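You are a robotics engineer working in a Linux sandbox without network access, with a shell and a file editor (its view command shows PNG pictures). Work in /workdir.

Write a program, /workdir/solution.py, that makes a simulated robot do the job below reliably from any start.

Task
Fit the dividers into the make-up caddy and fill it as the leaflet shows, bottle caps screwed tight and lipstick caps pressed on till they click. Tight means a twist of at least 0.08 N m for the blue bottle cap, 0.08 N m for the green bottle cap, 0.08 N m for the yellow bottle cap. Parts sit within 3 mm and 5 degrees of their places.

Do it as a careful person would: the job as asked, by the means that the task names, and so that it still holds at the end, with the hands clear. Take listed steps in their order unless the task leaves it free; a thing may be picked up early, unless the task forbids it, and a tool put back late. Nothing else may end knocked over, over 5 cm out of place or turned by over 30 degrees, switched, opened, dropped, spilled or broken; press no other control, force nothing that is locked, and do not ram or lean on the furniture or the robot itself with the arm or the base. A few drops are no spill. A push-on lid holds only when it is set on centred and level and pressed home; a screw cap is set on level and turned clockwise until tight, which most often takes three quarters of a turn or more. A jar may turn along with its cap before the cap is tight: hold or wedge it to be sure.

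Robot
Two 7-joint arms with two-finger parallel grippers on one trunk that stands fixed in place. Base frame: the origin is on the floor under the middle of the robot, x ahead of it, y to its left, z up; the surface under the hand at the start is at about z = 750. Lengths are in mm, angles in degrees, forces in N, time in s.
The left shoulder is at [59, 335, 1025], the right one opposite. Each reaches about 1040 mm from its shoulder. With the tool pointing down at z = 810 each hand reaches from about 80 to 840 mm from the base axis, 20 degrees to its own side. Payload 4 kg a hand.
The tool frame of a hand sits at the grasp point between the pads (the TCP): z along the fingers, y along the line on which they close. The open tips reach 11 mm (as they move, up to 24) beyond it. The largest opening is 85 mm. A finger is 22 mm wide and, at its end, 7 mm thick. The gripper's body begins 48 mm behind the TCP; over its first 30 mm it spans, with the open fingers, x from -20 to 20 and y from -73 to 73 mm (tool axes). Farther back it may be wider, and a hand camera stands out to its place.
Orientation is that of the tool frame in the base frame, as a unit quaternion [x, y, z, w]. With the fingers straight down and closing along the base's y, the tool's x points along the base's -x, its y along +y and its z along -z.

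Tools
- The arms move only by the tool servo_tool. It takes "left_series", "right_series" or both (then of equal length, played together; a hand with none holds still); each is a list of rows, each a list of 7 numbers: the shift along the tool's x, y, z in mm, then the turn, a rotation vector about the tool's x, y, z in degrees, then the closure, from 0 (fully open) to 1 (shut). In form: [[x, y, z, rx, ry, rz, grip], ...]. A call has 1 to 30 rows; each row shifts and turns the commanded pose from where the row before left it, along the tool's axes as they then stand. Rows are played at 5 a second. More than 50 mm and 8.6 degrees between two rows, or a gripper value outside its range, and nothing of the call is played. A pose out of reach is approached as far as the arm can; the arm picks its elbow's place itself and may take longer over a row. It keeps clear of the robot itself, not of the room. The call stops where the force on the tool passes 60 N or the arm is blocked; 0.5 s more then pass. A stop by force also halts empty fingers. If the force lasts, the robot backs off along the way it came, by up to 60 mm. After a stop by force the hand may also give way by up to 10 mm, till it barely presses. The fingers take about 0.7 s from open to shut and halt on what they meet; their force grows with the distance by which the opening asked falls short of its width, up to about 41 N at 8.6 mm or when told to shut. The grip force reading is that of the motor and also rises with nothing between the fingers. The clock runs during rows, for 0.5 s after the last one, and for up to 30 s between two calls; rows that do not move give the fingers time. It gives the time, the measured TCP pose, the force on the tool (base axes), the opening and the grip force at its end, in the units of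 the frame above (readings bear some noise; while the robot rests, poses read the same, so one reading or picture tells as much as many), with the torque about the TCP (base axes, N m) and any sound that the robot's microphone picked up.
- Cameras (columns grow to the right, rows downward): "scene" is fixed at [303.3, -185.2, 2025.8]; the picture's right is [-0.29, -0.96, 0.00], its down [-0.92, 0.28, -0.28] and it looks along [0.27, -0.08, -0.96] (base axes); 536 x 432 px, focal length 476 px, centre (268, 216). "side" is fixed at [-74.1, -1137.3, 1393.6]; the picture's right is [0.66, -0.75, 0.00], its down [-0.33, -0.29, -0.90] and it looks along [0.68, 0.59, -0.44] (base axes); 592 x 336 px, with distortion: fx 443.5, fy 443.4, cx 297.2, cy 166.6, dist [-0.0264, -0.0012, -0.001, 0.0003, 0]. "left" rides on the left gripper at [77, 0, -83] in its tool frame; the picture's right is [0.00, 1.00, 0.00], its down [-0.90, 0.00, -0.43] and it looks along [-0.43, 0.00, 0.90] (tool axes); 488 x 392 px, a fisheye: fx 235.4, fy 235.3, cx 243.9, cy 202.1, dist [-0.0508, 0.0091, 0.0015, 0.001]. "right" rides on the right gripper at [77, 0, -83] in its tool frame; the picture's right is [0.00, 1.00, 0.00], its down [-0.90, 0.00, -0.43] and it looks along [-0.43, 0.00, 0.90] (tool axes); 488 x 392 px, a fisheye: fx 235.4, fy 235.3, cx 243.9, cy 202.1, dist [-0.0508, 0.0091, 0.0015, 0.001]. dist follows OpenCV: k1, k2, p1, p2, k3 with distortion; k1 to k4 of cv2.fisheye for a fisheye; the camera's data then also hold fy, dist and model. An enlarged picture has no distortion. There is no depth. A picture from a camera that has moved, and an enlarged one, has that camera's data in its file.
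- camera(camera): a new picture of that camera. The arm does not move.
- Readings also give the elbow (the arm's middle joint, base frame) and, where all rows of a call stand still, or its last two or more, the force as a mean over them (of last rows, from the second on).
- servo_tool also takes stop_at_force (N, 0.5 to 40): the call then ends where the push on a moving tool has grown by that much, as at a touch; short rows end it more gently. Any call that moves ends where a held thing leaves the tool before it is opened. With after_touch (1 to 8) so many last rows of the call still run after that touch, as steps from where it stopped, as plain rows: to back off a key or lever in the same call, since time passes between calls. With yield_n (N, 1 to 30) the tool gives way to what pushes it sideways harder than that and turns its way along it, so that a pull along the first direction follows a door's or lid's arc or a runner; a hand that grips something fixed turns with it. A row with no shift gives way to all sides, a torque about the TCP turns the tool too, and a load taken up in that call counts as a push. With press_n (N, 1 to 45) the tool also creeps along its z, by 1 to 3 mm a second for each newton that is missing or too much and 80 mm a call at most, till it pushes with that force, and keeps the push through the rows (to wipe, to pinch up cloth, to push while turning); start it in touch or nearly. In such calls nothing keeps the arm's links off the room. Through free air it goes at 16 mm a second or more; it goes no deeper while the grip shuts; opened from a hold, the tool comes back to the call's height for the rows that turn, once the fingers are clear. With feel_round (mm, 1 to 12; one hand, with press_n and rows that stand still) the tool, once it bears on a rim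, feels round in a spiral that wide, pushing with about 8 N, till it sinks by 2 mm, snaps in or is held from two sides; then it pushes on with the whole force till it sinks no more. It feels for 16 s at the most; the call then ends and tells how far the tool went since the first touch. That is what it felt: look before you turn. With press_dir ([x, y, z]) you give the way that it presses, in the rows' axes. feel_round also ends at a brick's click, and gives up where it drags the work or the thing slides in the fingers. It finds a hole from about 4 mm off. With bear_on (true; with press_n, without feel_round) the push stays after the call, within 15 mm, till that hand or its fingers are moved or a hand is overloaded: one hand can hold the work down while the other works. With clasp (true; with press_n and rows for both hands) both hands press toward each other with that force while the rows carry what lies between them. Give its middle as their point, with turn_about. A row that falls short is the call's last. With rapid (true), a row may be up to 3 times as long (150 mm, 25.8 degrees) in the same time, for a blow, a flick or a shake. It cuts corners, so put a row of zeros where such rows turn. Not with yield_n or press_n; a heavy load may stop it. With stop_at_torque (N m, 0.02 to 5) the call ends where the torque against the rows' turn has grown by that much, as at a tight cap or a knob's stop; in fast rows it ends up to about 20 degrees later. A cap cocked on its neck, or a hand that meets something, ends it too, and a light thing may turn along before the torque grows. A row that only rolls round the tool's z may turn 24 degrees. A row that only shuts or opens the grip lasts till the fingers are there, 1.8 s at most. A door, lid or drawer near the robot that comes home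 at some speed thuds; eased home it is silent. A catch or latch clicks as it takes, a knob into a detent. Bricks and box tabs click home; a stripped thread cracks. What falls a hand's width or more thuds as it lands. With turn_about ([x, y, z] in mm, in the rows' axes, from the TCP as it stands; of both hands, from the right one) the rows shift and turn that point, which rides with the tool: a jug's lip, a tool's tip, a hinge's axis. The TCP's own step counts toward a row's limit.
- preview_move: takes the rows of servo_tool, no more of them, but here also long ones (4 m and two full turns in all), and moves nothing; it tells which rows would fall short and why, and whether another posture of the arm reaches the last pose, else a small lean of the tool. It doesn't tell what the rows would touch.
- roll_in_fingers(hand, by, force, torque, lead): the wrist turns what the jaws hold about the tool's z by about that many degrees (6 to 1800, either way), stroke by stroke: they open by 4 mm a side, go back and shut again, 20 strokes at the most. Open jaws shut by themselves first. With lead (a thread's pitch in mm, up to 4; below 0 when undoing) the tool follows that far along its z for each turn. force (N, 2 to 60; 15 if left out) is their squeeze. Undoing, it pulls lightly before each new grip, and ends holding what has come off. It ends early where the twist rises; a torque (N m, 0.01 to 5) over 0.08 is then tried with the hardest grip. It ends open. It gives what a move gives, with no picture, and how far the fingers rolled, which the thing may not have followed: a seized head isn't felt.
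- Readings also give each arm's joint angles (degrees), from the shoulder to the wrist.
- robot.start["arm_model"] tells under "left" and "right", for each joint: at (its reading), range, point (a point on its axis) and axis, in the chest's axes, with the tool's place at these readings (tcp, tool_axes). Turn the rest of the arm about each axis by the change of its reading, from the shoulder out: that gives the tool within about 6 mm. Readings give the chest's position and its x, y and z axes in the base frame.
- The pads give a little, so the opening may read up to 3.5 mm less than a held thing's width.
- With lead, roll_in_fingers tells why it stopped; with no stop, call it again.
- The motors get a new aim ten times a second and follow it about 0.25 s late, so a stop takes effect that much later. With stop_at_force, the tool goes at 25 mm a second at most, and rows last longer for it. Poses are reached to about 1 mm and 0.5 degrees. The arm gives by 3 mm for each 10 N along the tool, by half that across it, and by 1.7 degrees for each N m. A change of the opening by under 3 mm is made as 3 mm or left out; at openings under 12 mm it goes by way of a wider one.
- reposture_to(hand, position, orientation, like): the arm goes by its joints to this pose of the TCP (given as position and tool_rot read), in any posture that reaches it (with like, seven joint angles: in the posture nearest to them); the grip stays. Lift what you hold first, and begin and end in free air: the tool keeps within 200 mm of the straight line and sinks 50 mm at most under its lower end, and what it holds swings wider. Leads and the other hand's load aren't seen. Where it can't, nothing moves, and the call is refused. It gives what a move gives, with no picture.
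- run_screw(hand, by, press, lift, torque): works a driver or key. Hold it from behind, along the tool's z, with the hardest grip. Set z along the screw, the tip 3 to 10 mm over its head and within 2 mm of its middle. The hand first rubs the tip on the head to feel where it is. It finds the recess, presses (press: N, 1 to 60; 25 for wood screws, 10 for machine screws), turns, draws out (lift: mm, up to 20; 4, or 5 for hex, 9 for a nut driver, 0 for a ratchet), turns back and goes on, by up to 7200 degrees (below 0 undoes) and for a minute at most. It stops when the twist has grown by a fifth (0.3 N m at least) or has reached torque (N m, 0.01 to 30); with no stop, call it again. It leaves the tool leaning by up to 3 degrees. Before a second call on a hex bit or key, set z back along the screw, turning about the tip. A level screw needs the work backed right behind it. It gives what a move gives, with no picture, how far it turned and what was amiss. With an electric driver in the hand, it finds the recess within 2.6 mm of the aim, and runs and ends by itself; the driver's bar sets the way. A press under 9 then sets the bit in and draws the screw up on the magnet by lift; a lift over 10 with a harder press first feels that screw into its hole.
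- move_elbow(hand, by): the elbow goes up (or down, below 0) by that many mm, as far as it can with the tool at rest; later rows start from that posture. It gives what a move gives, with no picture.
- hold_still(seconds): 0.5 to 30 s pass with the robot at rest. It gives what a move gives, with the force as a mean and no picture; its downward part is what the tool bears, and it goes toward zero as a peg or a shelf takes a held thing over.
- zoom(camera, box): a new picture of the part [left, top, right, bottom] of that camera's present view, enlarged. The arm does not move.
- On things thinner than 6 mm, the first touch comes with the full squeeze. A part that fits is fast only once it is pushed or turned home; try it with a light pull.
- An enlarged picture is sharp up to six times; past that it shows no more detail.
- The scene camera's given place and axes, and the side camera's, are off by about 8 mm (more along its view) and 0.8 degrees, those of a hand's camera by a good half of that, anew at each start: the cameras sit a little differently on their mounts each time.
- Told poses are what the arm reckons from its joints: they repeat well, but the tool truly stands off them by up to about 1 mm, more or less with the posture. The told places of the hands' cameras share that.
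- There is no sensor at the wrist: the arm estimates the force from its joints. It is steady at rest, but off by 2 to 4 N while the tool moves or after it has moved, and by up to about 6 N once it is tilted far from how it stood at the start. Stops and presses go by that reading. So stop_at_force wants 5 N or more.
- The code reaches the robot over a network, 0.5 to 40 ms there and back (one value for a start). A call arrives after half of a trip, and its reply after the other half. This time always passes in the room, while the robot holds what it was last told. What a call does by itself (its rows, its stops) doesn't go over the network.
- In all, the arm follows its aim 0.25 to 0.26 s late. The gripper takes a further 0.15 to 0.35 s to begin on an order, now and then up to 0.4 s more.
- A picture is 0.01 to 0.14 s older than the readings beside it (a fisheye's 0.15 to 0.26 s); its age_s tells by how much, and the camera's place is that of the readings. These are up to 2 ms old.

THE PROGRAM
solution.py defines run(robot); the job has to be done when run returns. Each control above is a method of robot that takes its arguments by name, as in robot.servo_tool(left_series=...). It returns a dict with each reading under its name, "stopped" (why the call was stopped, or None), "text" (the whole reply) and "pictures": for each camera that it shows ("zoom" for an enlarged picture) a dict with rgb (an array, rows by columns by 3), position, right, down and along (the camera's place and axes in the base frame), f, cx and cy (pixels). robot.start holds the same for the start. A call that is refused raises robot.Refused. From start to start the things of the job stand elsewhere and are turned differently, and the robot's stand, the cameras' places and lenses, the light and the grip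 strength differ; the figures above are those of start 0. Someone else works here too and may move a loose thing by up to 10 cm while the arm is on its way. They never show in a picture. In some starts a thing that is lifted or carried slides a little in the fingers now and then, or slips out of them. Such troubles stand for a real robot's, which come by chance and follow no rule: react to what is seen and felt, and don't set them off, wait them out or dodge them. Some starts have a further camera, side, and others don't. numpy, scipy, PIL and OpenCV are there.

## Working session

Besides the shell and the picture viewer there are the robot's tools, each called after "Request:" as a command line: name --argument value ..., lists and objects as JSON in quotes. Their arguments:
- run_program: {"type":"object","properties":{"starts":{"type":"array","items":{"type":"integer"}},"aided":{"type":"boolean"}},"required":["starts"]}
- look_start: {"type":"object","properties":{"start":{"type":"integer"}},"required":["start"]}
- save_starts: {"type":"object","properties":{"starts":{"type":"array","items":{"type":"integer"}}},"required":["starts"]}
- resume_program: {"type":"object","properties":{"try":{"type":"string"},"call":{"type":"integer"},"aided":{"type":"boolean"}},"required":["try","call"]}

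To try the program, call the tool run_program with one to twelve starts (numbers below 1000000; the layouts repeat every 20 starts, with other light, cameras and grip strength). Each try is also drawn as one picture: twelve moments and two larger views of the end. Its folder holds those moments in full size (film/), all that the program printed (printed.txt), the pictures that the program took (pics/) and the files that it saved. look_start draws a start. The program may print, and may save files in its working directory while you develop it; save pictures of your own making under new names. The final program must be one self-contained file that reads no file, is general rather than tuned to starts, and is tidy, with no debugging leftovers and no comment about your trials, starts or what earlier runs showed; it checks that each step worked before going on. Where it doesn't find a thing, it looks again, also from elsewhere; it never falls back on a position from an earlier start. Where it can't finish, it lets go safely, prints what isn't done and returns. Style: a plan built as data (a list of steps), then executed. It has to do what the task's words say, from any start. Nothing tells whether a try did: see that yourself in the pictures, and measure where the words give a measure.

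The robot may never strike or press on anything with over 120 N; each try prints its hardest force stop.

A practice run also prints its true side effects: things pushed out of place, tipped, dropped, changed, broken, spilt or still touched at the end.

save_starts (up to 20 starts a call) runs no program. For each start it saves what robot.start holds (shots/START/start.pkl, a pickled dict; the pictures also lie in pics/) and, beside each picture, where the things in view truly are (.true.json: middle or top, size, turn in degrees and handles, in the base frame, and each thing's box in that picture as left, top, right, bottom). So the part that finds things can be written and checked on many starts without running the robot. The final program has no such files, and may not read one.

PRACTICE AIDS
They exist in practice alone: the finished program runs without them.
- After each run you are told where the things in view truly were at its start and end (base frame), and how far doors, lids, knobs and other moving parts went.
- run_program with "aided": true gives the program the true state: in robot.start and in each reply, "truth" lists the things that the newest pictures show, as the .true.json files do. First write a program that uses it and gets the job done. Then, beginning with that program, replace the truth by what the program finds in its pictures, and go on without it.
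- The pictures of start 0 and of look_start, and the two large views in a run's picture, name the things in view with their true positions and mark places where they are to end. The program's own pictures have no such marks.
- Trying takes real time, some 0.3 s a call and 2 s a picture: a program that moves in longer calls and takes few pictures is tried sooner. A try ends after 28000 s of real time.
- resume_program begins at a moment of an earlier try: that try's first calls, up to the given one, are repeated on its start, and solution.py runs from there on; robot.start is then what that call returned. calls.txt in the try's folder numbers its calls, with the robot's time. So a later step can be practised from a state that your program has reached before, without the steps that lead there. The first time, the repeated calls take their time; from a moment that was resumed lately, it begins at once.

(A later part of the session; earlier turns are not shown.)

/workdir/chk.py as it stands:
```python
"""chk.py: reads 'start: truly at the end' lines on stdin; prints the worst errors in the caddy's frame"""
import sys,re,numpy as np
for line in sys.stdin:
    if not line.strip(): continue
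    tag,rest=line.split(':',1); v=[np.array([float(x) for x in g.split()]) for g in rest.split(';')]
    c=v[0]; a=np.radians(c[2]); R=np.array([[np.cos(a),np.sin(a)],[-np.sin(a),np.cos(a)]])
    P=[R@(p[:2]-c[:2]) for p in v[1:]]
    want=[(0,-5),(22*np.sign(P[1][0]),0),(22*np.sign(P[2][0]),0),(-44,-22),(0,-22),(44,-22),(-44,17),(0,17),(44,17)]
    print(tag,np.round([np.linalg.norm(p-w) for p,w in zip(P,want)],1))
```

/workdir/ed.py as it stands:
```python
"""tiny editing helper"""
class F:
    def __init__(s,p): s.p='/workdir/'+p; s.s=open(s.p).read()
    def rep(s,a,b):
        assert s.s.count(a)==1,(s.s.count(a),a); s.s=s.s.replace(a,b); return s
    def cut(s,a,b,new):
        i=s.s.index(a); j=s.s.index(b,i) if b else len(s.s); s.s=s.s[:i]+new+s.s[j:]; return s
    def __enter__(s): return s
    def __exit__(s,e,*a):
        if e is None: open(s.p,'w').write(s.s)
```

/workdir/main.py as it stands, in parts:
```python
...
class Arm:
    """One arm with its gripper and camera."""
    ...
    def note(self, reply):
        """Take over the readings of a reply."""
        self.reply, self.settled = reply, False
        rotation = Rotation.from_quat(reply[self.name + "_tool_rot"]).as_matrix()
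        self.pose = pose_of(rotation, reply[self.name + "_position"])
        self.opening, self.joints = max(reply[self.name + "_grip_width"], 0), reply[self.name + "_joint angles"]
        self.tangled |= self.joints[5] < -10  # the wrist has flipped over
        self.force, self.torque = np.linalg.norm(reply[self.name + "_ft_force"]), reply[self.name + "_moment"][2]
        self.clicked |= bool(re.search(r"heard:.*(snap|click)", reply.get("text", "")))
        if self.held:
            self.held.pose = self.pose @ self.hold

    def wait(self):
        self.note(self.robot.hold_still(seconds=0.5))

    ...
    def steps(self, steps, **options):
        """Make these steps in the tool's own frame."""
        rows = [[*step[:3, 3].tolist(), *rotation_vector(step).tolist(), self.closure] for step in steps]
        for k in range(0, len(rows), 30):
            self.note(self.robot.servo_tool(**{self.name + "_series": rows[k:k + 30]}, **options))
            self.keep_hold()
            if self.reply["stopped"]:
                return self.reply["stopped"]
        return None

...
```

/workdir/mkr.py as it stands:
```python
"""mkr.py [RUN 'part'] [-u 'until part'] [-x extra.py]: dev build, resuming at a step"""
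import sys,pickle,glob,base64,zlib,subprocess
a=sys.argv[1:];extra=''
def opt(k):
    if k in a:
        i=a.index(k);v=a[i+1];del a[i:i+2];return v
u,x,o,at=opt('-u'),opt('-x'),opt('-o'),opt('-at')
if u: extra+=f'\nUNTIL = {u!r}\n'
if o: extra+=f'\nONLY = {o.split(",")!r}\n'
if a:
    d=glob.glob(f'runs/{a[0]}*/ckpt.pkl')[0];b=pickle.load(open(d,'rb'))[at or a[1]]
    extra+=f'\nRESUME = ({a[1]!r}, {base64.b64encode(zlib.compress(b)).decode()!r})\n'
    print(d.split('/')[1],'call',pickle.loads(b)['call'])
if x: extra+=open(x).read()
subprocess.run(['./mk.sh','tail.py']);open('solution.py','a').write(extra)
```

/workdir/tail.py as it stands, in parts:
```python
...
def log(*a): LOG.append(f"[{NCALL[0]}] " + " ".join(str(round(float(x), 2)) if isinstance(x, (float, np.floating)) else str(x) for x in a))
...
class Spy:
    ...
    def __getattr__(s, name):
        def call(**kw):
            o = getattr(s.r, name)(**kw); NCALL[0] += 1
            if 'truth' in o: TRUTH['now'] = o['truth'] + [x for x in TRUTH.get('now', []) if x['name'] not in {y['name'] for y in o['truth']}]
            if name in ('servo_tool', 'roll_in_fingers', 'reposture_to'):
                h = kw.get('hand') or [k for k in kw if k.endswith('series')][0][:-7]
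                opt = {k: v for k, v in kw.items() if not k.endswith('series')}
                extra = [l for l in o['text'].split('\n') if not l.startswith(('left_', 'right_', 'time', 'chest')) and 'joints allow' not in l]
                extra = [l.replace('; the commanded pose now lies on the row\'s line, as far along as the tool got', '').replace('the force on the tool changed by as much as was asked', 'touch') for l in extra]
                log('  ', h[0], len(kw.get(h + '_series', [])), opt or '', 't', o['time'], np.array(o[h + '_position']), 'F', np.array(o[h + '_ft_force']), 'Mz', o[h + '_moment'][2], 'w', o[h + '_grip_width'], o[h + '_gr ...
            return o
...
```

Request:
run_program --starts '[221,227,223,226,228,235,237,222]'

```text
start 221: the program ran to its end; ended at 1314 s after 903 calls; force stops 0; side effects: none; picture: runs/044_start221/film.png
truly, at the start (base frame, mm): cream make-up caddy middle [598.0, 24.0, 775.0], turned -89.0 degrees; long pink divider middle [689.0, 318.0, 780.0], turned -89.0 degrees; short pink divider middle [690.0, 270.0, 780.0], turned -89.0 degrees; short pink divider middle [690.0, 222.0, 780.0], turned -89.0 degrees; red lipstick middle [576.0, 224.0, 791.0], turned -169.0 degrees; orange lipstick middle [750.0, 357.0, 791.0], turned -142.0 degrees; purple lipstick middle [751.0, 128.0, 791.0], turned 20.0 degrees; blue lotion bottle middle [759.0, -125.0, 792.0], turned -16.0 degrees; green lotion bottle middle [503.0, -114.0, 792.0], turned -119.0 degrees; yellow lotion bottle middle [549.0, -228.0, 792.0], turned -123.0 degrees; red lipstick cap middle [661.0, -184.0, 773.0], turned -22.0 degrees; orange lipstick cap middle [762.0, -183.0, 773.0], turned 29.0 degrees; purple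 lipstick cap middle [672.0, 37.0, 773.0], turned 1.0 degrees; blue bottle cap middle [508.0, -25.0, 766.0], turned 76.0 degrees; green bottle cap middle [497.0, 33.0, 766.0], turned 44.0 degrees; yellow bottle cap middle [691.0, 122.0, 766.0], turned -76.0 degrees
truly, at the end (base frame, mm): cream make-up caddy middle [367.0, -1.0, 769.0], turned -91.0 degrees; long pink divider middle [361.0, -1.0, 776.0], turned 179.0 degrees; short pink divider middle [366.0, -22.0, 776.0], turned -91.0 degrees; short pink divider middle [367.0, 21.0, 776.0], turned -91.0 degrees; red lipstick middle [346.0, 43.0, 793.0], turned 158.0 degrees; orange lipstick middle [345.0, 0.0, 793.0], turned -158.0 degrees; purple lipstick middle [345.0, -46.0, 793.0], turned 33.0 degrees; blue lotion bottle middle [383.0, 42.0, 794.0], turned 89.0 degrees; green lotion bottle middle [384.0, -1.0, 794.0], turned -2.0 degrees; yellow lotion bottle middle [383.0, -45.0, 794.0], turned -2.0 degrees; red lipstick cap middle [346.0, 43.0, 818.0], turned 29.0 degrees; orange lipstick cap middle [345.0, 0.0, 818.0], turned -146.0 degrees; purple lipstick cap middle [345.0, -46.0, 818.0], turned 15.0 degrees; blue bottle cap middle [383.0, 42.0, 830.0], turned 157.0 degrees; green bottle cap middle [384.0, -1.0, 830.0], turned 71.0 degrees; yellow bottle cap middle [383.0, -45.0, 830.0], turned 103.0 degrees
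the desk: the left arm did not arrive (out of reach)
first short divider: the pink short divider has slipped from the fingers
first short divider: the pink short divider is not between the fingers
The caddy is filled.

start 227: the program ran to its end; ended at 1353 s after 940 calls; force stops 0; side effects: none; picture: runs/044_start227/film.png
truly, at the start (base frame, mm): cream make-up caddy middle [613.0, 119.0, 775.0], turned -80.0 degrees; long pink divider middle [758.0, 319.0, 780.0], turned -90.0 degrees; short pink divider middle [758.0, 271.0, 780.0], turned -90.0 degrees; short pink divider middle [758.0, 223.0, 780.0], turned -90.0 degrees; red lipstick middle [833.0, 84.0, 791.0], turned -136.0 degrees; orange lipstick middle [590.0, -41.0, 791.0], turned 157.0 degrees; purple lipstick middle [651.0, 246.0, 791.0], turned -100.0 degrees; blue lotion bottle middle [870.0, -310.0, 789.0], turned 53.0 degrees; green lotion bottle middle [557.0, -164.0, 792.0], turned -73.0 degrees; yellow lotion bottle middle [723.0, -240.0, 792.0], turned 49.0 degrees; red lipstick cap middle [635.0, -209.0, 773.0], turned 104.0 degrees; orange lipstick cap middle [700.0, -100.0, 773.0], turned -134.0 degrees; purple lipstick cap middle [567.0, -228.0, 773.0], turned -133.0 degrees; blue bottle cap middle [751.0, 100.0, 766.0], turned -57.0 degrees; green bottle cap middle [646.0, -103.0, 766.0], turned 99.0 degrees; yellow bottle cap middle [835.0, -201.0, 766.0], turned -63.0 degrees
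truly, at the end (base frame, mm): cream make-up caddy middle [367.0, -1.0, 769.0], turned -91.0 degrees; long pink divider middle [362.0, 0.0, 776.0], turned 179.0 degrees; short pink divider middle [367.0, -22.0, 776.0], turned -91.0 degrees; short pink divider middle [367.0, 22.0, 776.0], turned -91.0 degrees; red lipstick middle [346.0, 43.0, 793.0], turned -7.0 degrees; orange lipstick middle [344.0, 0.0, 793.0], turned -81.0 degrees; purple lipstick middle [346.0, -45.0, 793.0], turned -133.0 degrees; blue lotion bottle middle [385.0, 43.0, 794.0], turned -91.0 degrees; green lotion bottle middle [384.0, 0.0, 794.0], turned 89.0 degrees; yellow lotion bottle middle [384.0, -44.0, 794.0], turned 179.0 degrees; red lipstick cap middle [346.0, 43.0, 818.0], turned 78.0 degrees; orange lipstick cap middle [344.0, 0.0, 818.0], turned -38.0 degrees; purple lipstick cap middle [346.0, -45.0, 818.0], turned -105.0 degrees; blue bottle cap middle [385.0, 43.0, 830.0], turned 32.0 degrees; green bottle cap middle [384.0, 0.0, 830.0], turned -125.0 degrees; yellow bottle cap middle [384.0, -44.0, 830.0], turned 99.0 degrees
The caddy is filled.

start 223: the program ran to its end; ended at 1151 s after 805 calls; force stops 0; side effects: none; picture: runs/044_start223/film.png
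truly, at the start (base frame, mm): cream make-up caddy middle [606.0, -26.0, 775.0], turned -87.0 degrees; long pink divider middle [688.0, 271.0, 780.0], turned -87.0 degrees; short pink divider middle [690.0, 223.0, 780.0], turned -87.0 degrees; short pink divider middle [692.0, 175.0, 780.0], turned -87.0 degrees; red lipstick middle [613.0, 88.0, 791.0], turned 90.0 degrees; orange lipstick middle [761.0, 173.0, 791.0], turned -129.0 degrees; purple lipstick middle [512.0, 160.0, 791.0], turned -177.0 degrees; blue lotion bottle middle [693.0, 7.0, 792.0], turned 40.0 degrees; green lotion bottle middle [751.0, -4.0, 792.0], turned -179.0 degrees; yellow lotion bottle middle [509.0, -126.0, 792.0], turned -89.0 degrees; red lipstick cap middle [508.0, -57.0, 773.0], turned 111.0 degrees; orange lipstick cap middle [719.0, -332.0, 773.0], turned -152.0 degrees; purple lipstick cap middle [634.0, -199.0, 773.0], turned 174.0 degrees; blue bottle cap middle [558.0, -185.0, 766.0], turned -66.0 degrees; green bottle cap middle [568.0, 81.0, 766.0], turned -109.0 degrees; yellow bottle cap middle [487.0, -14.0, 766.0], turned -103.0 degrees
truly, at the end (base frame, mm): cream make-up caddy middle [367.0, 0.0, 769.0], turned -91.0 degrees; long pink divider middle [361.0, 0.0, 776.0], turned 179.0 degrees; short pink divider middle [366.0, -21.0, 776.0], turned -91.0 degrees; short pink divider middle [367.0, 22.0, 776.0], turned -91.0 degrees; red lipstick middle [346.0, 43.0, 793.0], turned 61.0 degrees; orange lipstick middle [346.0, 0.0, 793.0], turned -123.0 degrees; purple lipstick middle [344.0, -43.0, 793.0], turned -56.0 degrees; blue lotion bottle middle [385.0, 43.0, 794.0], turned -2.0 degrees; green lotion bottle middle [385.0, -1.0, 794.0], turned 89.0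 degrees; yellow lotion bottle middle [384.0, -45.0, 794.0], turned -1.0 degrees; red lipstick cap middle [346.0, 43.0, 818.0], turned 85.0 degrees; orange lipstick cap middle [346.0, 0.0, 818.0], turned -124.0 degrees; purple lipstick cap middle [344.0, -43.0, 818.0], turned 171.0 degrees; blue bottle cap middle [385.0, 43.0, 830.0], turned 105.0 degrees; green bottle cap middle [385.0, -1.0, 830.0], turned -35.0 degrees; yellow bottle cap middle [384.0, -45.0, 830.0], turned -25.0 degrees
The caddy is filled.

start 226: the program ran to its end; ended at 1222 s after 821 calls; force stops 0; side effects: none; picture: runs/044_start226/film.png
truly, at the start (base frame, mm): cream make-up caddy middle [666.0, -17.0, 775.0], turned -10.0 degrees; long pink divider middle [713.0, 382.0, 780.0], turned -92.0 degrees; short pink divider middle [712.0, 334.0, 780.0], turned -92.0 degrees; short pink divider middle [710.0, 286.0, 780.0], turned -92.0 degrees; red lipstick middle [641.0, 201.0, 791.0], turned 53.0 degrees; orange lipstick middle [492.0, 252.0, 791.0], turned 117.0 degrees; purple lipstick middle [538.0, 208.0, 791.0], turned 58.0 degrees; blue lotion bottle middle [495.0, -146.0, 792.0], turned -31.0 degrees; green lotion bottle middle [772.0, -81.0, 792.0], turned 101.0 degrees; yellow lotion bottle middle [542.0, -249.0, 792.0], turned -93.0 degrees; red lipstick cap middle [497.0, -6.0, 773.0], turned -98.0 degrees; orange lipstick cap middle [577.0, -135.0, 773.0], turned 111.0 degrees; purple lipstick cap middle [521.0, 109.0, 773.0], turned 58.0 degrees; blue bottle cap middle [702.0, -103.0, 766.0], turned -18.0 degrees; green bottle cap middle [774.0, 120.0, 766.0], turned 87.0 degrees; yellow bottle cap middle [521.0, -67.0, 766.0], turned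 90.0 degrees
truly, at the end (base frame, mm): cream make-up caddy middle [367.0, 0.0, 769.0], turned 90.0 degrees; long pink divider middle [372.0, 0.0, 776.0], turned 180.0 degrees; short pink divider middle [366.0, -22.0, 776.0], turned 90.0 degrees; short pink divider middle [367.0, 22.0, 776.0], turned 90.0 degrees; red lipstick middle [388.0, -44.0, 793.0], turned 10.0 degrees; orange lipstick middle [389.0, 0.0, 793.0], turned 116.0 degrees; purple lipstick middle [390.0, 44.0, 793.0], turned 59.0 degrees; blue lotion bottle middle [349.0, -44.0, 794.0], turned 89.0 degrees; green lotion bottle middle [350.0, 0.0, 794.0], turned 0.0 degrees; yellow lotion bottle middle [350.0, 44.0, 794.0], turned 0.0 degrees; red lipstick cap middle [388.0, -44.0, 818.0], turned -118.0 degrees; orange lipstick cap middle [389.0, 0.0, 818.0], turned 161.0 degrees; purple lipstick cap middle [390.0, 44.0, 818.0], turned 158.0 degrees; blue bottle cap middle [349.0, -44.0, 830.0], turned 100.0 degrees; green bottle cap middle [350.0, 0.0, 830.0], turned -33.0 degrees; yellow bottle cap middle [350.0, 44.0, 830.0], turned 168.0 degrees
The caddy is filled.

start 228: the program ran to its end; ended at 1282 s after 846 calls; force stops 0; side effects: none; picture: runs/044_start228/film.png
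truly, at the start (base frame, mm): cream make-up caddy middle [566.0, -127.0, 775.0], turned 106.0 degrees; long pink divider middle [739.0, 242.0, 780.0], turned -87.0 degrees; short pink divider middle [742.0, 194.0, 780.0], turned -87.0 degrees; short pink divider middle [744.0, 146.0, 780.0], turned -87.0 degrees; red lipstick middle [570.0, 53.0, 791.0], turned -57.0 degrees; orange lipstick middle [816.0, 14.0, 791.0], turned 13.0 degrees; purple lipstick middle [543.0, 200.0, 791.0], turned 31.0 degrees; blue lotion bottle middle [706.0, -93.0, 792.0], turned -23.0 degrees; green lotion bottle middle [713.0, -249.0, 792.0], turned 18.0 degrees; yellow lotion bottle middle [802.0, -299.0, 792.0], turned -166.0 degrees; red lipstick cap middle [725.0, -309.0, 773.0], turned -18.0 degrees; orange lipstick cap middle [682.0, 102.0, 773.0], turned 150.0 degrees; purple lipstick cap middle [568.0, -393.0, 773.0], turned -57.0 degrees; blue bottle cap middle [730.0, 49.0, 766.0], turned 138.0 degrees; green bottle cap middle [833.0, -35.0, 766.0], turned 12.0 degrees; yellow bottle cap middle [717.0, -146.0, 766.0], turned 45.0 degrees
truly, at the end (base frame, mm): cream make-up caddy middle [367.0, 1.0, 769.0], turned -90.0 degrees; long pink divider middle [362.0, 1.0, 776.0], turned 180.0 degrees; short pink divider middle [367.0, -21.0, 776.0], turned -90.0 degrees; short pink divider middle [367.0, 23.0, 776.0], turned -90.0 degrees; red lipstick middle [346.0, 45.0, 793.0], turned -101.0 degrees; orange lipstick middle [346.0, 0.0, 793.0], turned 115.0 degrees; purple lipstick middle [347.0, -44.0, 793.0], turned 11.0 degrees; blue lotion bottle middle [384.0, 44.0, 794.0], turned -1.0 degrees; green lotion bottle middle [384.0, 1.0, 794.0], turned 179.0 degrees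; yellow lotion bottle middle [385.0, -42.0, 794.0], turned 89.0 degrees; red lipstick cap middle [346.0, 45.0, 818.0], turned -10.0 degrees; orange lipstick cap middle [346.0, 0.0, 818.0], turned 109.0 degrees; purple lipstick cap middle [347.0, -44.0, 818.0], turned -113.0 degrees; blue bottle cap middle [384.0, 44.0, 830.0], turned -123.0 degrees; green bottle cap middle [384.0, 1.0, 830.0], turned 177.0 degrees; yellow bottle cap middle [385.0, -42.0, 830.0], turned 120.0 degrees
The caddy is filled.

start 235: the program ran to its end; ended at 1481 s after 980 calls; force stops 0; side effects: none; picture: runs/044_start235/film.png
truly, at the start (base frame, mm): cream make-up caddy middle [532.0, -14.0, 775.0], turned -43.0 degrees; long pink divider middle [707.0, 205.0, 780.0], turned -90.0 degrees; short pink divider middle [707.0, 157.0, 780.0], turned -90.0 degrees; short pink divider middle [706.0, 109.0, 780.0], turned -90.0 degrees; red lipstick middle [502.0, 187.0, 791.0], turned 157.0 degrees; orange lipstick middle [505.0, 252.0, 791.0], turned -37.0 degrees; purple lipstick middle [674.0, 305.0, 761.0], turned -2.0 degrees; blue lotion bottle middle [582.0, -189.0, 792.0], turned 155.0 degrees; green lotion bottle middle [844.0, -331.0, 766.0], turned 33.0 degrees; yellow lotion bottle middle [634.0, -279.0, 792.0], turned -10.0 degrees; red lipstick cap middle [626.0, -429.0, 773.0], turned 6.0 degrees; orange lipstick cap middle [487.0, -328.0, 773.0], turned 116.0 degrees; purple lipstick cap middle [699.0, -119.0, 773.0], turned -38.0 degrees; blue bottle cap middle [539.0, -394.0, 766.0], turned -112.0 degrees; green bottle cap middle [557.0, 148.0, 766.0], turned 180.0 degrees; yellow bottle cap middle [699.0, -28.0, 766.0], turned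 -26.0 degrees
truly, at the end (base frame, mm): cream make-up caddy middle [369.0, -3.0, 769.0], turned 85.0 degrees; long pink divider middle [374.0, -4.0, 776.0], turned 175.0 degrees; short pink divider middle [367.0, -25.0, 776.0], turned 85.0 degrees; short pink divider middle [371.0, 18.0, 776.0], turned 85.0 degrees; red lipstick middle [388.0, -50.0, 793.0], turned 157.0 degrees; orange lipstick middle [390.0, -5.0, 793.0], turned 2.0 degrees; purple lipstick middle [395.0, 38.0, 793.0], turned 135.0 degrees; blue lotion bottle middle [348.0, -45.0, 794.0], turned -95.0 degrees; green lotion bottle middle [352.0, -3.0, 794.0], turned -5.0 degrees; yellow lotion bottle middle [357.0, 44.0, 794.0], turned 176.0 degrees; red lipstick cap middle [388.0, -50.0, 818.0], turned -35.0 degrees; orange lipstick cap middle [390.0, -5.0, 818.0], turned 36.0 degrees; purple lipstick cap middle [395.0, 38.0, 818.0], turned 6.0 degrees; blue bottle cap middle [348.0, -45.0, 830.0], turned 44.0 degrees; green bottle cap middle [352.0, -3.0, 830.0], turned -111.0 degrees; yellow bottle cap middle [357.0, 44.0, 830.0], turned -133.0 degrees
green bottle: the green bottle is not where it was
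The caddy is filled.

start 237: the program ran to its end; ended at 1287 s after 869 calls; force stops 0; side effects: none; picture: runs/044_start237/film.png
truly, at the start (base frame, mm): cream make-up caddy middle [508.0, -91.0, 775.0], turned 43.0 degrees; long pink divider middle [722.0, 241.0, 780.0], turned -91.0 degrees; short pink divider middle [722.0, 193.0, 780.0], turned -91.0 degrees; short pink divider middle [721.0, 145.0, 780.0], turned -91.0 degrees; red lipstick middle [806.0, 283.0, 791.0], turned 112.0 degrees; orange lipstick middle [518.0, 170.0, 791.0], turned -170.0 degrees; purple lipstick middle [580.0, 73.0, 791.0], turned 69.0 degrees; blue lotion bottle middle [699.0, -287.0, 792.0], turned -64.0 degrees; green lotion bottle middle [630.0, -367.0, 792.0], turned 152.0 degrees; yellow lotion bottle middle [636.0, -127.0, 792.0], turned 172.0 degrees; red lipstick cap middle [707.0, -49.0, 773.0], turned 74.0 degrees; orange lipstick cap middle [728.0, -392.0, 773.0], turned 68.0 degrees; purple lipstick cap middle [544.0, -336.0, 773.0], turned 171.0 degrees; blue bottle cap middle [655.0, 185.0, 766.0], turned -21.0 degrees; green bottle cap middle [792.0, 65.0, 766.0], turned -63.0 degrees; yellow bottle cap middle [641.0, -213.0, 766.0], turned -121.0 degrees
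truly, at the end (base frame, mm): cream make-up caddy middle [366.0, 1.0, 769.0], turned 90.0 degrees; long pink divider middle [371.0, 0.0, 776.0], turned 180.0 degrees; short pink divider middle [366.0, -22.0, 776.0], turned 90.0 degrees; short pink divider middle [366.0, 22.0, 776.0], turned 90.0 degrees; red lipstick middle [388.0, -43.0, 793.0], turned 62.0 degrees; orange lipstick middle [389.0, 1.0, 793.0], turned -156.0 degrees; purple lipstick middle [389.0, 45.0, 793.0], turned 44.0 degrees; blue lotion bottle middle [349.0, -43.0, 794.0], turned 0.0 degrees; green lotion bottle middle [349.0, 1.0, 794.0], turned -91.0 degrees; yellow lotion bottle middle [348.0, 45.0, 794.0], turned -90.0 degrees; red lipstick cap middle [388.0, -43.0, 818.0], turned -115.0 degrees; orange lipstick cap middle [389.0, 1.0, 818.0], turned 92.0 degrees; purple lipstick cap middle [389.0, 45.0, 818.0], turned -125.0 degrees; blue bottle cap middle [349.0, -43.0, 830.0], turned 81.0 degrees; green bottle cap middle [349.0, 1.0, 830.0], turned -1.0 degrees; yellow bottle cap middle [348.0, 45.0, 830.0], turned -4.0 degrees
The caddy is filled.

start 222: the program ran to its end; ended at 1231 s after 817 calls; force stops 0; side effects: none; picture: runs/044_start222/film.png
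truly, at the start (base frame, mm): cream make-up caddy middle [551.0, 0.0, 775.0], turned 133.0 degrees; long pink divider middle [693.0, 282.0, 780.0], turned -87.0 degrees; short pink divider middle [695.0, 234.0, 780.0], turned -87.0 degrees; short pink divider middle [698.0, 186.0, 780.0], turned -87.0 degrees; red lipstick middle [577.0, 156.0, 791.0], turned 76.0 degrees; orange lipstick middle [626.0, 207.0, 791.0], turned -155.0 degrees; purple lipstick middle [524.0, 303.0, 791.0], turned -10.0 degrees; blue lotion bottle middle [666.0, -139.0, 792.0], turned 37.0 degrees; green lotion bottle middle [771.0, -167.0, 792.0], turned 152.0 degrees; yellow lotion bottle middle [772.0, 143.0, 792.0], turned -134.0 degrees; red lipstick cap middle [798.0, -338.0, 773.0], turned -176.0 degrees; orange lipstick cap middle [700.0, -197.0, 773.0], turned 36.0 degrees; purple lipstick cap middle [727.0, -271.0, 773.0], turned 9.0 degrees; blue bottle cap middle [514.0, -281.0, 766.0], turned 130.0 degrees; green bottle cap middle [523.0, -163.0, 766.0], turned -106.0 degrees; yellow bottle cap middle [510.0, -213.0, 766.0], turned 163.0 degrees
truly, at the end (base frame, mm): cream make-up caddy middle [361.0, 6.0, 769.0], turned -96.0 degrees; long pink divider middle [355.0, 7.0, 776.0], turned 174.0 degrees; short pink divider middle [358.0, -15.0, 776.0], turned -96.0 degrees; short pink divider middle [363.0, 28.0, 776.0], turned -96.0 degrees; red lipstick middle [344.0, 51.0, 793.0], turned -174.0 degrees; orange lipstick middle [339.0, 9.0, 793.0], turned 168.0 degrees; purple lipstick middle [335.0, -36.0, 793.0], turned -43.0 degrees; blue lotion bottle middle [383.0, 48.0, 794.0], turned 174.0 degrees; green lotion bottle middle [378.0, 4.0, 794.0], turned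 -7.0 degrees; yellow lotion bottle middle [372.0, -40.0, 794.0], turned -96.0 degrees; red lipstick cap middle [344.0, 51.0, 818.0], turned 164.0 degrees; orange lipstick cap middle [339.0, 9.0, 818.0], turned 175.0 degrees; purple lipstick cap middle [335.0, -36.0, 818.0], turned 32.0 degrees; blue bottle cap middle [383.0, 48.0, 830.0], turned -75.0 degrees; green bottle cap middle [378.0, 4.0, 830.0], turned 28.0 degrees; yellow bottle cap middle [372.0, -40.0, 830.0], turned -173.0 degrees
The caddy is filled.
```

```bash
cd /workdir; python3 chk.py <<'E'
221:367 -1 -91;361 -1;366 -22;367 21;346 43;345 0;345 -46;383 42;384 -1;383 -45
227:367 -1 -91;362 0;367 -22;367 22;346 43;344 0;346 -45;385 43;384 0;384 -44
223:367 0 -91;361 0;366 -21;367 22;346 43;346 0;344 -43;385 43;385 -1;384 -45
226:367 0 90;372 0;366 -22;367 22;388 -44;389 0;390 44;349 -44;350 0;350 44
228:367 1 -90;362 1;367 -21;367 23;346 45;346 0;347 -44;384 44;384 1;385 -42
235:369 -3 85;374 -4;367 -25;371 18;388 -50;390 -5;395 38;348 -45;352 -3;357 44
237:366 1 90;371 0;366 -22;366 22;388 -43;389 1;389 45;349 -43;349 1;348 45
222:361 6 -96;355 7;358 -15;363 28;344 51;339 9;335 -36;383 48;378 4;372 -40
E
head -60 runs/044_start221/calls.txt | awk '{printf "%s:%s:%s ", $1,$2,$4}' | sed 's/servo_tool/S/g; s/hold_still/h/g; s/camera/C/g; s/zoom/Z/g' | fold -w 220; echo; grep -c reposture runs/044*/calls.txt
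```

```text
221 [1.  1.2 0.4 0.4 0.6 1.6 1.9 0.3 0.4]
227 [0.9 1.1 1.1 0.4 1.2 1.8 0.4 1.3 1.5]
223 [1.  1.2 0.4 1.4 1.1 0.7 0.7 1.2 1. ]
226 [0. 1. 0. 1. 0. 1. 1. 0. 0.]
228 [0.  0.  0.  1.  1.4 2.2 1.  0.  1.4]
235 [0.6 0.1 0.9 1.6 0.9 0.9 0.4 1.5 2. ]
237 [1. 1. 1. 0. 1. 1. 0. 0. 1.]
222 [1.1 1.1 0.3 1.1 0.7 0.7 0.5 0.2 1.4]
1:4.0:S 2:8.6:S 3:9.6:h 4:9.6:Z 5:12.8:S 6:15.9:S 7:17.0:h 8:17.0:Z 9:21.0:S 10:22.0:h 11:22.1:C 12:23.8:S 13:24.8:h 14:24.8:C 15:28.7:S 16:32.4:S 17:33.4:h 18:33.5:C 19:35.2:S 20:36.2:h 21:37.9:S 22:46.0:reposture_to 23
:46.9:S 24:48.6:S 25:52.3:S 26:53.3:h 27:53.3:C 28:55.1:S 29:56.1:h 30:56.1:C 31:59.8:S 32:63.5:S 33:64.6:h 34:64.6:C 35:66.3:S 36:67.3:h 37:67.3:C 38:72.3:S 39:73.3:h 40:73.3:C 41:75.0:S 42:76.1:h 43:76.1:C 44:78.4:S 45
:81.1:S 46:82.1:h 47:82.2:C 48:83.9:S 49:84.9:h 50:84.9:C 51:116.6:S 52:120.8:S 53:121.8:h 54:121.8:Z 55:122.8:S 56:124.7:S 57:126.0:S 58:127.5:S 59:132.0:S 60:133.1:h 
runs/044_start221/calls.txt:1
runs/044_start222/calls.txt:0
runs/044_start223/calls.txt:0
runs/044_start226/calls.txt:0
runs/044_start227/calls.txt:0
runs/044_start228/calls.txt:0
runs/044_start235/calls.txt:0
runs/044_start237/calls.txt:0
```

```bash
cd /workdir; cp solution.py good_044.py; cat > solution.py <<'E'
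def run(robot):
    print(robot.start.get("text"))
E
```

```text
(no output)
```

Request:
resume_program --try "044_start221" --call 19

```text
start 221: the program ran to its end; ended at 35 s after 0 calls; force stops 0; side effects: none; picture: runs/045_start221/film.png
truly, at the start (base frame, mm): cream make-up caddy middle [598.0, 24.0, 775.0], turned -89.0 degrees; long pink divider middle [689.0, 318.0, 780.0], turned -89.0 degrees; short pink divider middle [690.0, 270.0, 780.0], turned -89.0 degrees; short pink divider middle [690.0, 222.0, 780.0], turned -89.0 degrees; red lipstick middle [576.0, 224.0, 791.0], turned -169.0 degrees; orange lipstick middle [750.0, 357.0, 791.0], turned -142.0 degrees; purple lipstick middle [751.0, 128.0, 791.0], turned 20.0 degrees; blue lotion bottle middle [759.0, -125.0, 792.0], turned -16.0 degrees; green lotion bottle middle [503.0, -114.0, 792.0], turned -119.0 degrees; yellow lotion bottle middle [549.0, -228.0, 792.0], turned -123.0 degrees; red lipstick cap middle [661.0, -184.0, 773.0], turned -22.0 degrees; orange lipstick cap middle [762.0, -183.0, 773.0], turned 29.0 degrees; purple lipstick cap middle [672.0, 37.0, 773.0], turned 1.0 degrees; blue bottle cap middle [508.0, -25.0, 766.0], turned 76.0 degrees; green bottle cap middle [497.0, 33.0, 766.0], turned 44.0 degrees; yellow bottle cap middle [691.0, 122.0, 766.0], turned -76.0 degrees
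truly, at the end (base frame, mm): cream make-up caddy middle [598.0, 24.0, 775.0], turned -89.0 degrees; long pink divider middle [689.0, 318.0, 780.0], turned -89.0 degrees; short pink divider middle [690.0, 270.0, 780.0], turned -89.0 degrees; short pink divider middle [690.0, 222.0, 780.0], turned -89.0 degrees; red lipstick middle [576.0, 224.0, 791.0], turned -169.0 degrees; orange lipstick middle [750.0, 357.0, 791.0], turned -142.0 degrees; purple lipstick middle [751.0, 128.0, 791.0], turned 20.0 degrees; blue lotion bottle middle [759.0, -125.0, 792.0], turned -16.0 degrees; green lotion bottle middle [503.0, -114.0, 792.0], turned -119.0 degrees; yellow lotion bottle middle [549.0, -228.0, 792.0], turned -123.0 degrees; red lipstick cap middle [661.0, -184.0, 773.0], turned -22.0 degrees; orange lipstick cap middle [762.0, -183.0, 773.0], turned 29.0 degrees; purple lipstick cap middle [672.0, 37.0, 773.0], turned 1.0 degrees; blue bottle cap middle [508.0, -25.0, 766.0], turned 76.0 degrees; green bottle cap middle [497.0, 33.0, 766.0], turned 44.0 degrees; yellow bottle cap middle [691.0, 122.0, 766.0], turned -76.0 degrees
time: 35.2
left_position: [480.4, 84.2, 959.9]
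left_tool_rot: [-0.255, 0.951, 0.042, 0.169]
left_ft_force: [0.8, 0.3, -1.9]
left_moment: [0.0, -0.07, -0.17]
left_grip_width: 85.3
left_grasp_force: 0.1
left_joint angles: [175.2, -53.1, 92.4, 98.0, 71.0, 93.1, 59.3]
left_elbow: [393.1, 346.2, 1282.2]
left hand out of reach, approached as far as the arm can: row 4 (row 4: joint 1 at its end (1 is at the shoulder); short by 10.0 mm and 0.0 degrees)
right_position: [370.8, -340.0, 930.0]
right_tool_rot: [0.906, 0.424, 0.002, 0.0]
right_ft_force: [0.3, 1.2, 0.7]
right_moment: [-0.26, 0.09, 0.02]
right_grip_width: 85.3
right_grasp_force: 0.0
right_joint angles: [6.8, 9.1, 10.3, 120.7, -2.2, 50.2, 55.0]
right_elbow: [128.1, -327.3, 1440.1]
left joints allow a turn about the tool's z of: [110.0, -230.0]
chest position: [0.0, 0.1, 1024.8]
chest axes: [[1.0, 0.0, 0.0], [0.0, 1.0, 0.0], [0.0, 0.0, 1.0]]
```

```bash
cd /workdir; python3 - <<'E'
from ed import F
with F('src/d_arm.py') as f:
    f.rep('self.tangled |= self.joints[5] < -10  # the wrist has flipped over','self.tangled |= self.joints[1] < -25 or self.joints[5] < -10  # the shoulder or the wrist has flipped over')
E
sed -i "s/'j56', np.round(o\[h + '_joint angles'\]\[4:6\])/'J', np.int32(o[h + '_joint angles'][:6])/" tail.py
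cat > x2.py <<'E'

_unt = Arm.untangle
def untangle(s):
    t = s.tangled
    if t: log('UNTANGLE', s.name, s.joints)
    _unt(s)
    if t: log('UNTANGLED', s.name, s.joints, s.tangled)
Arm.untangle = untangle
E
python3 mkr.py -x x2.py; awk 'length>120' main.py; python3 -c "import solution"
```

```text
(no output)
```

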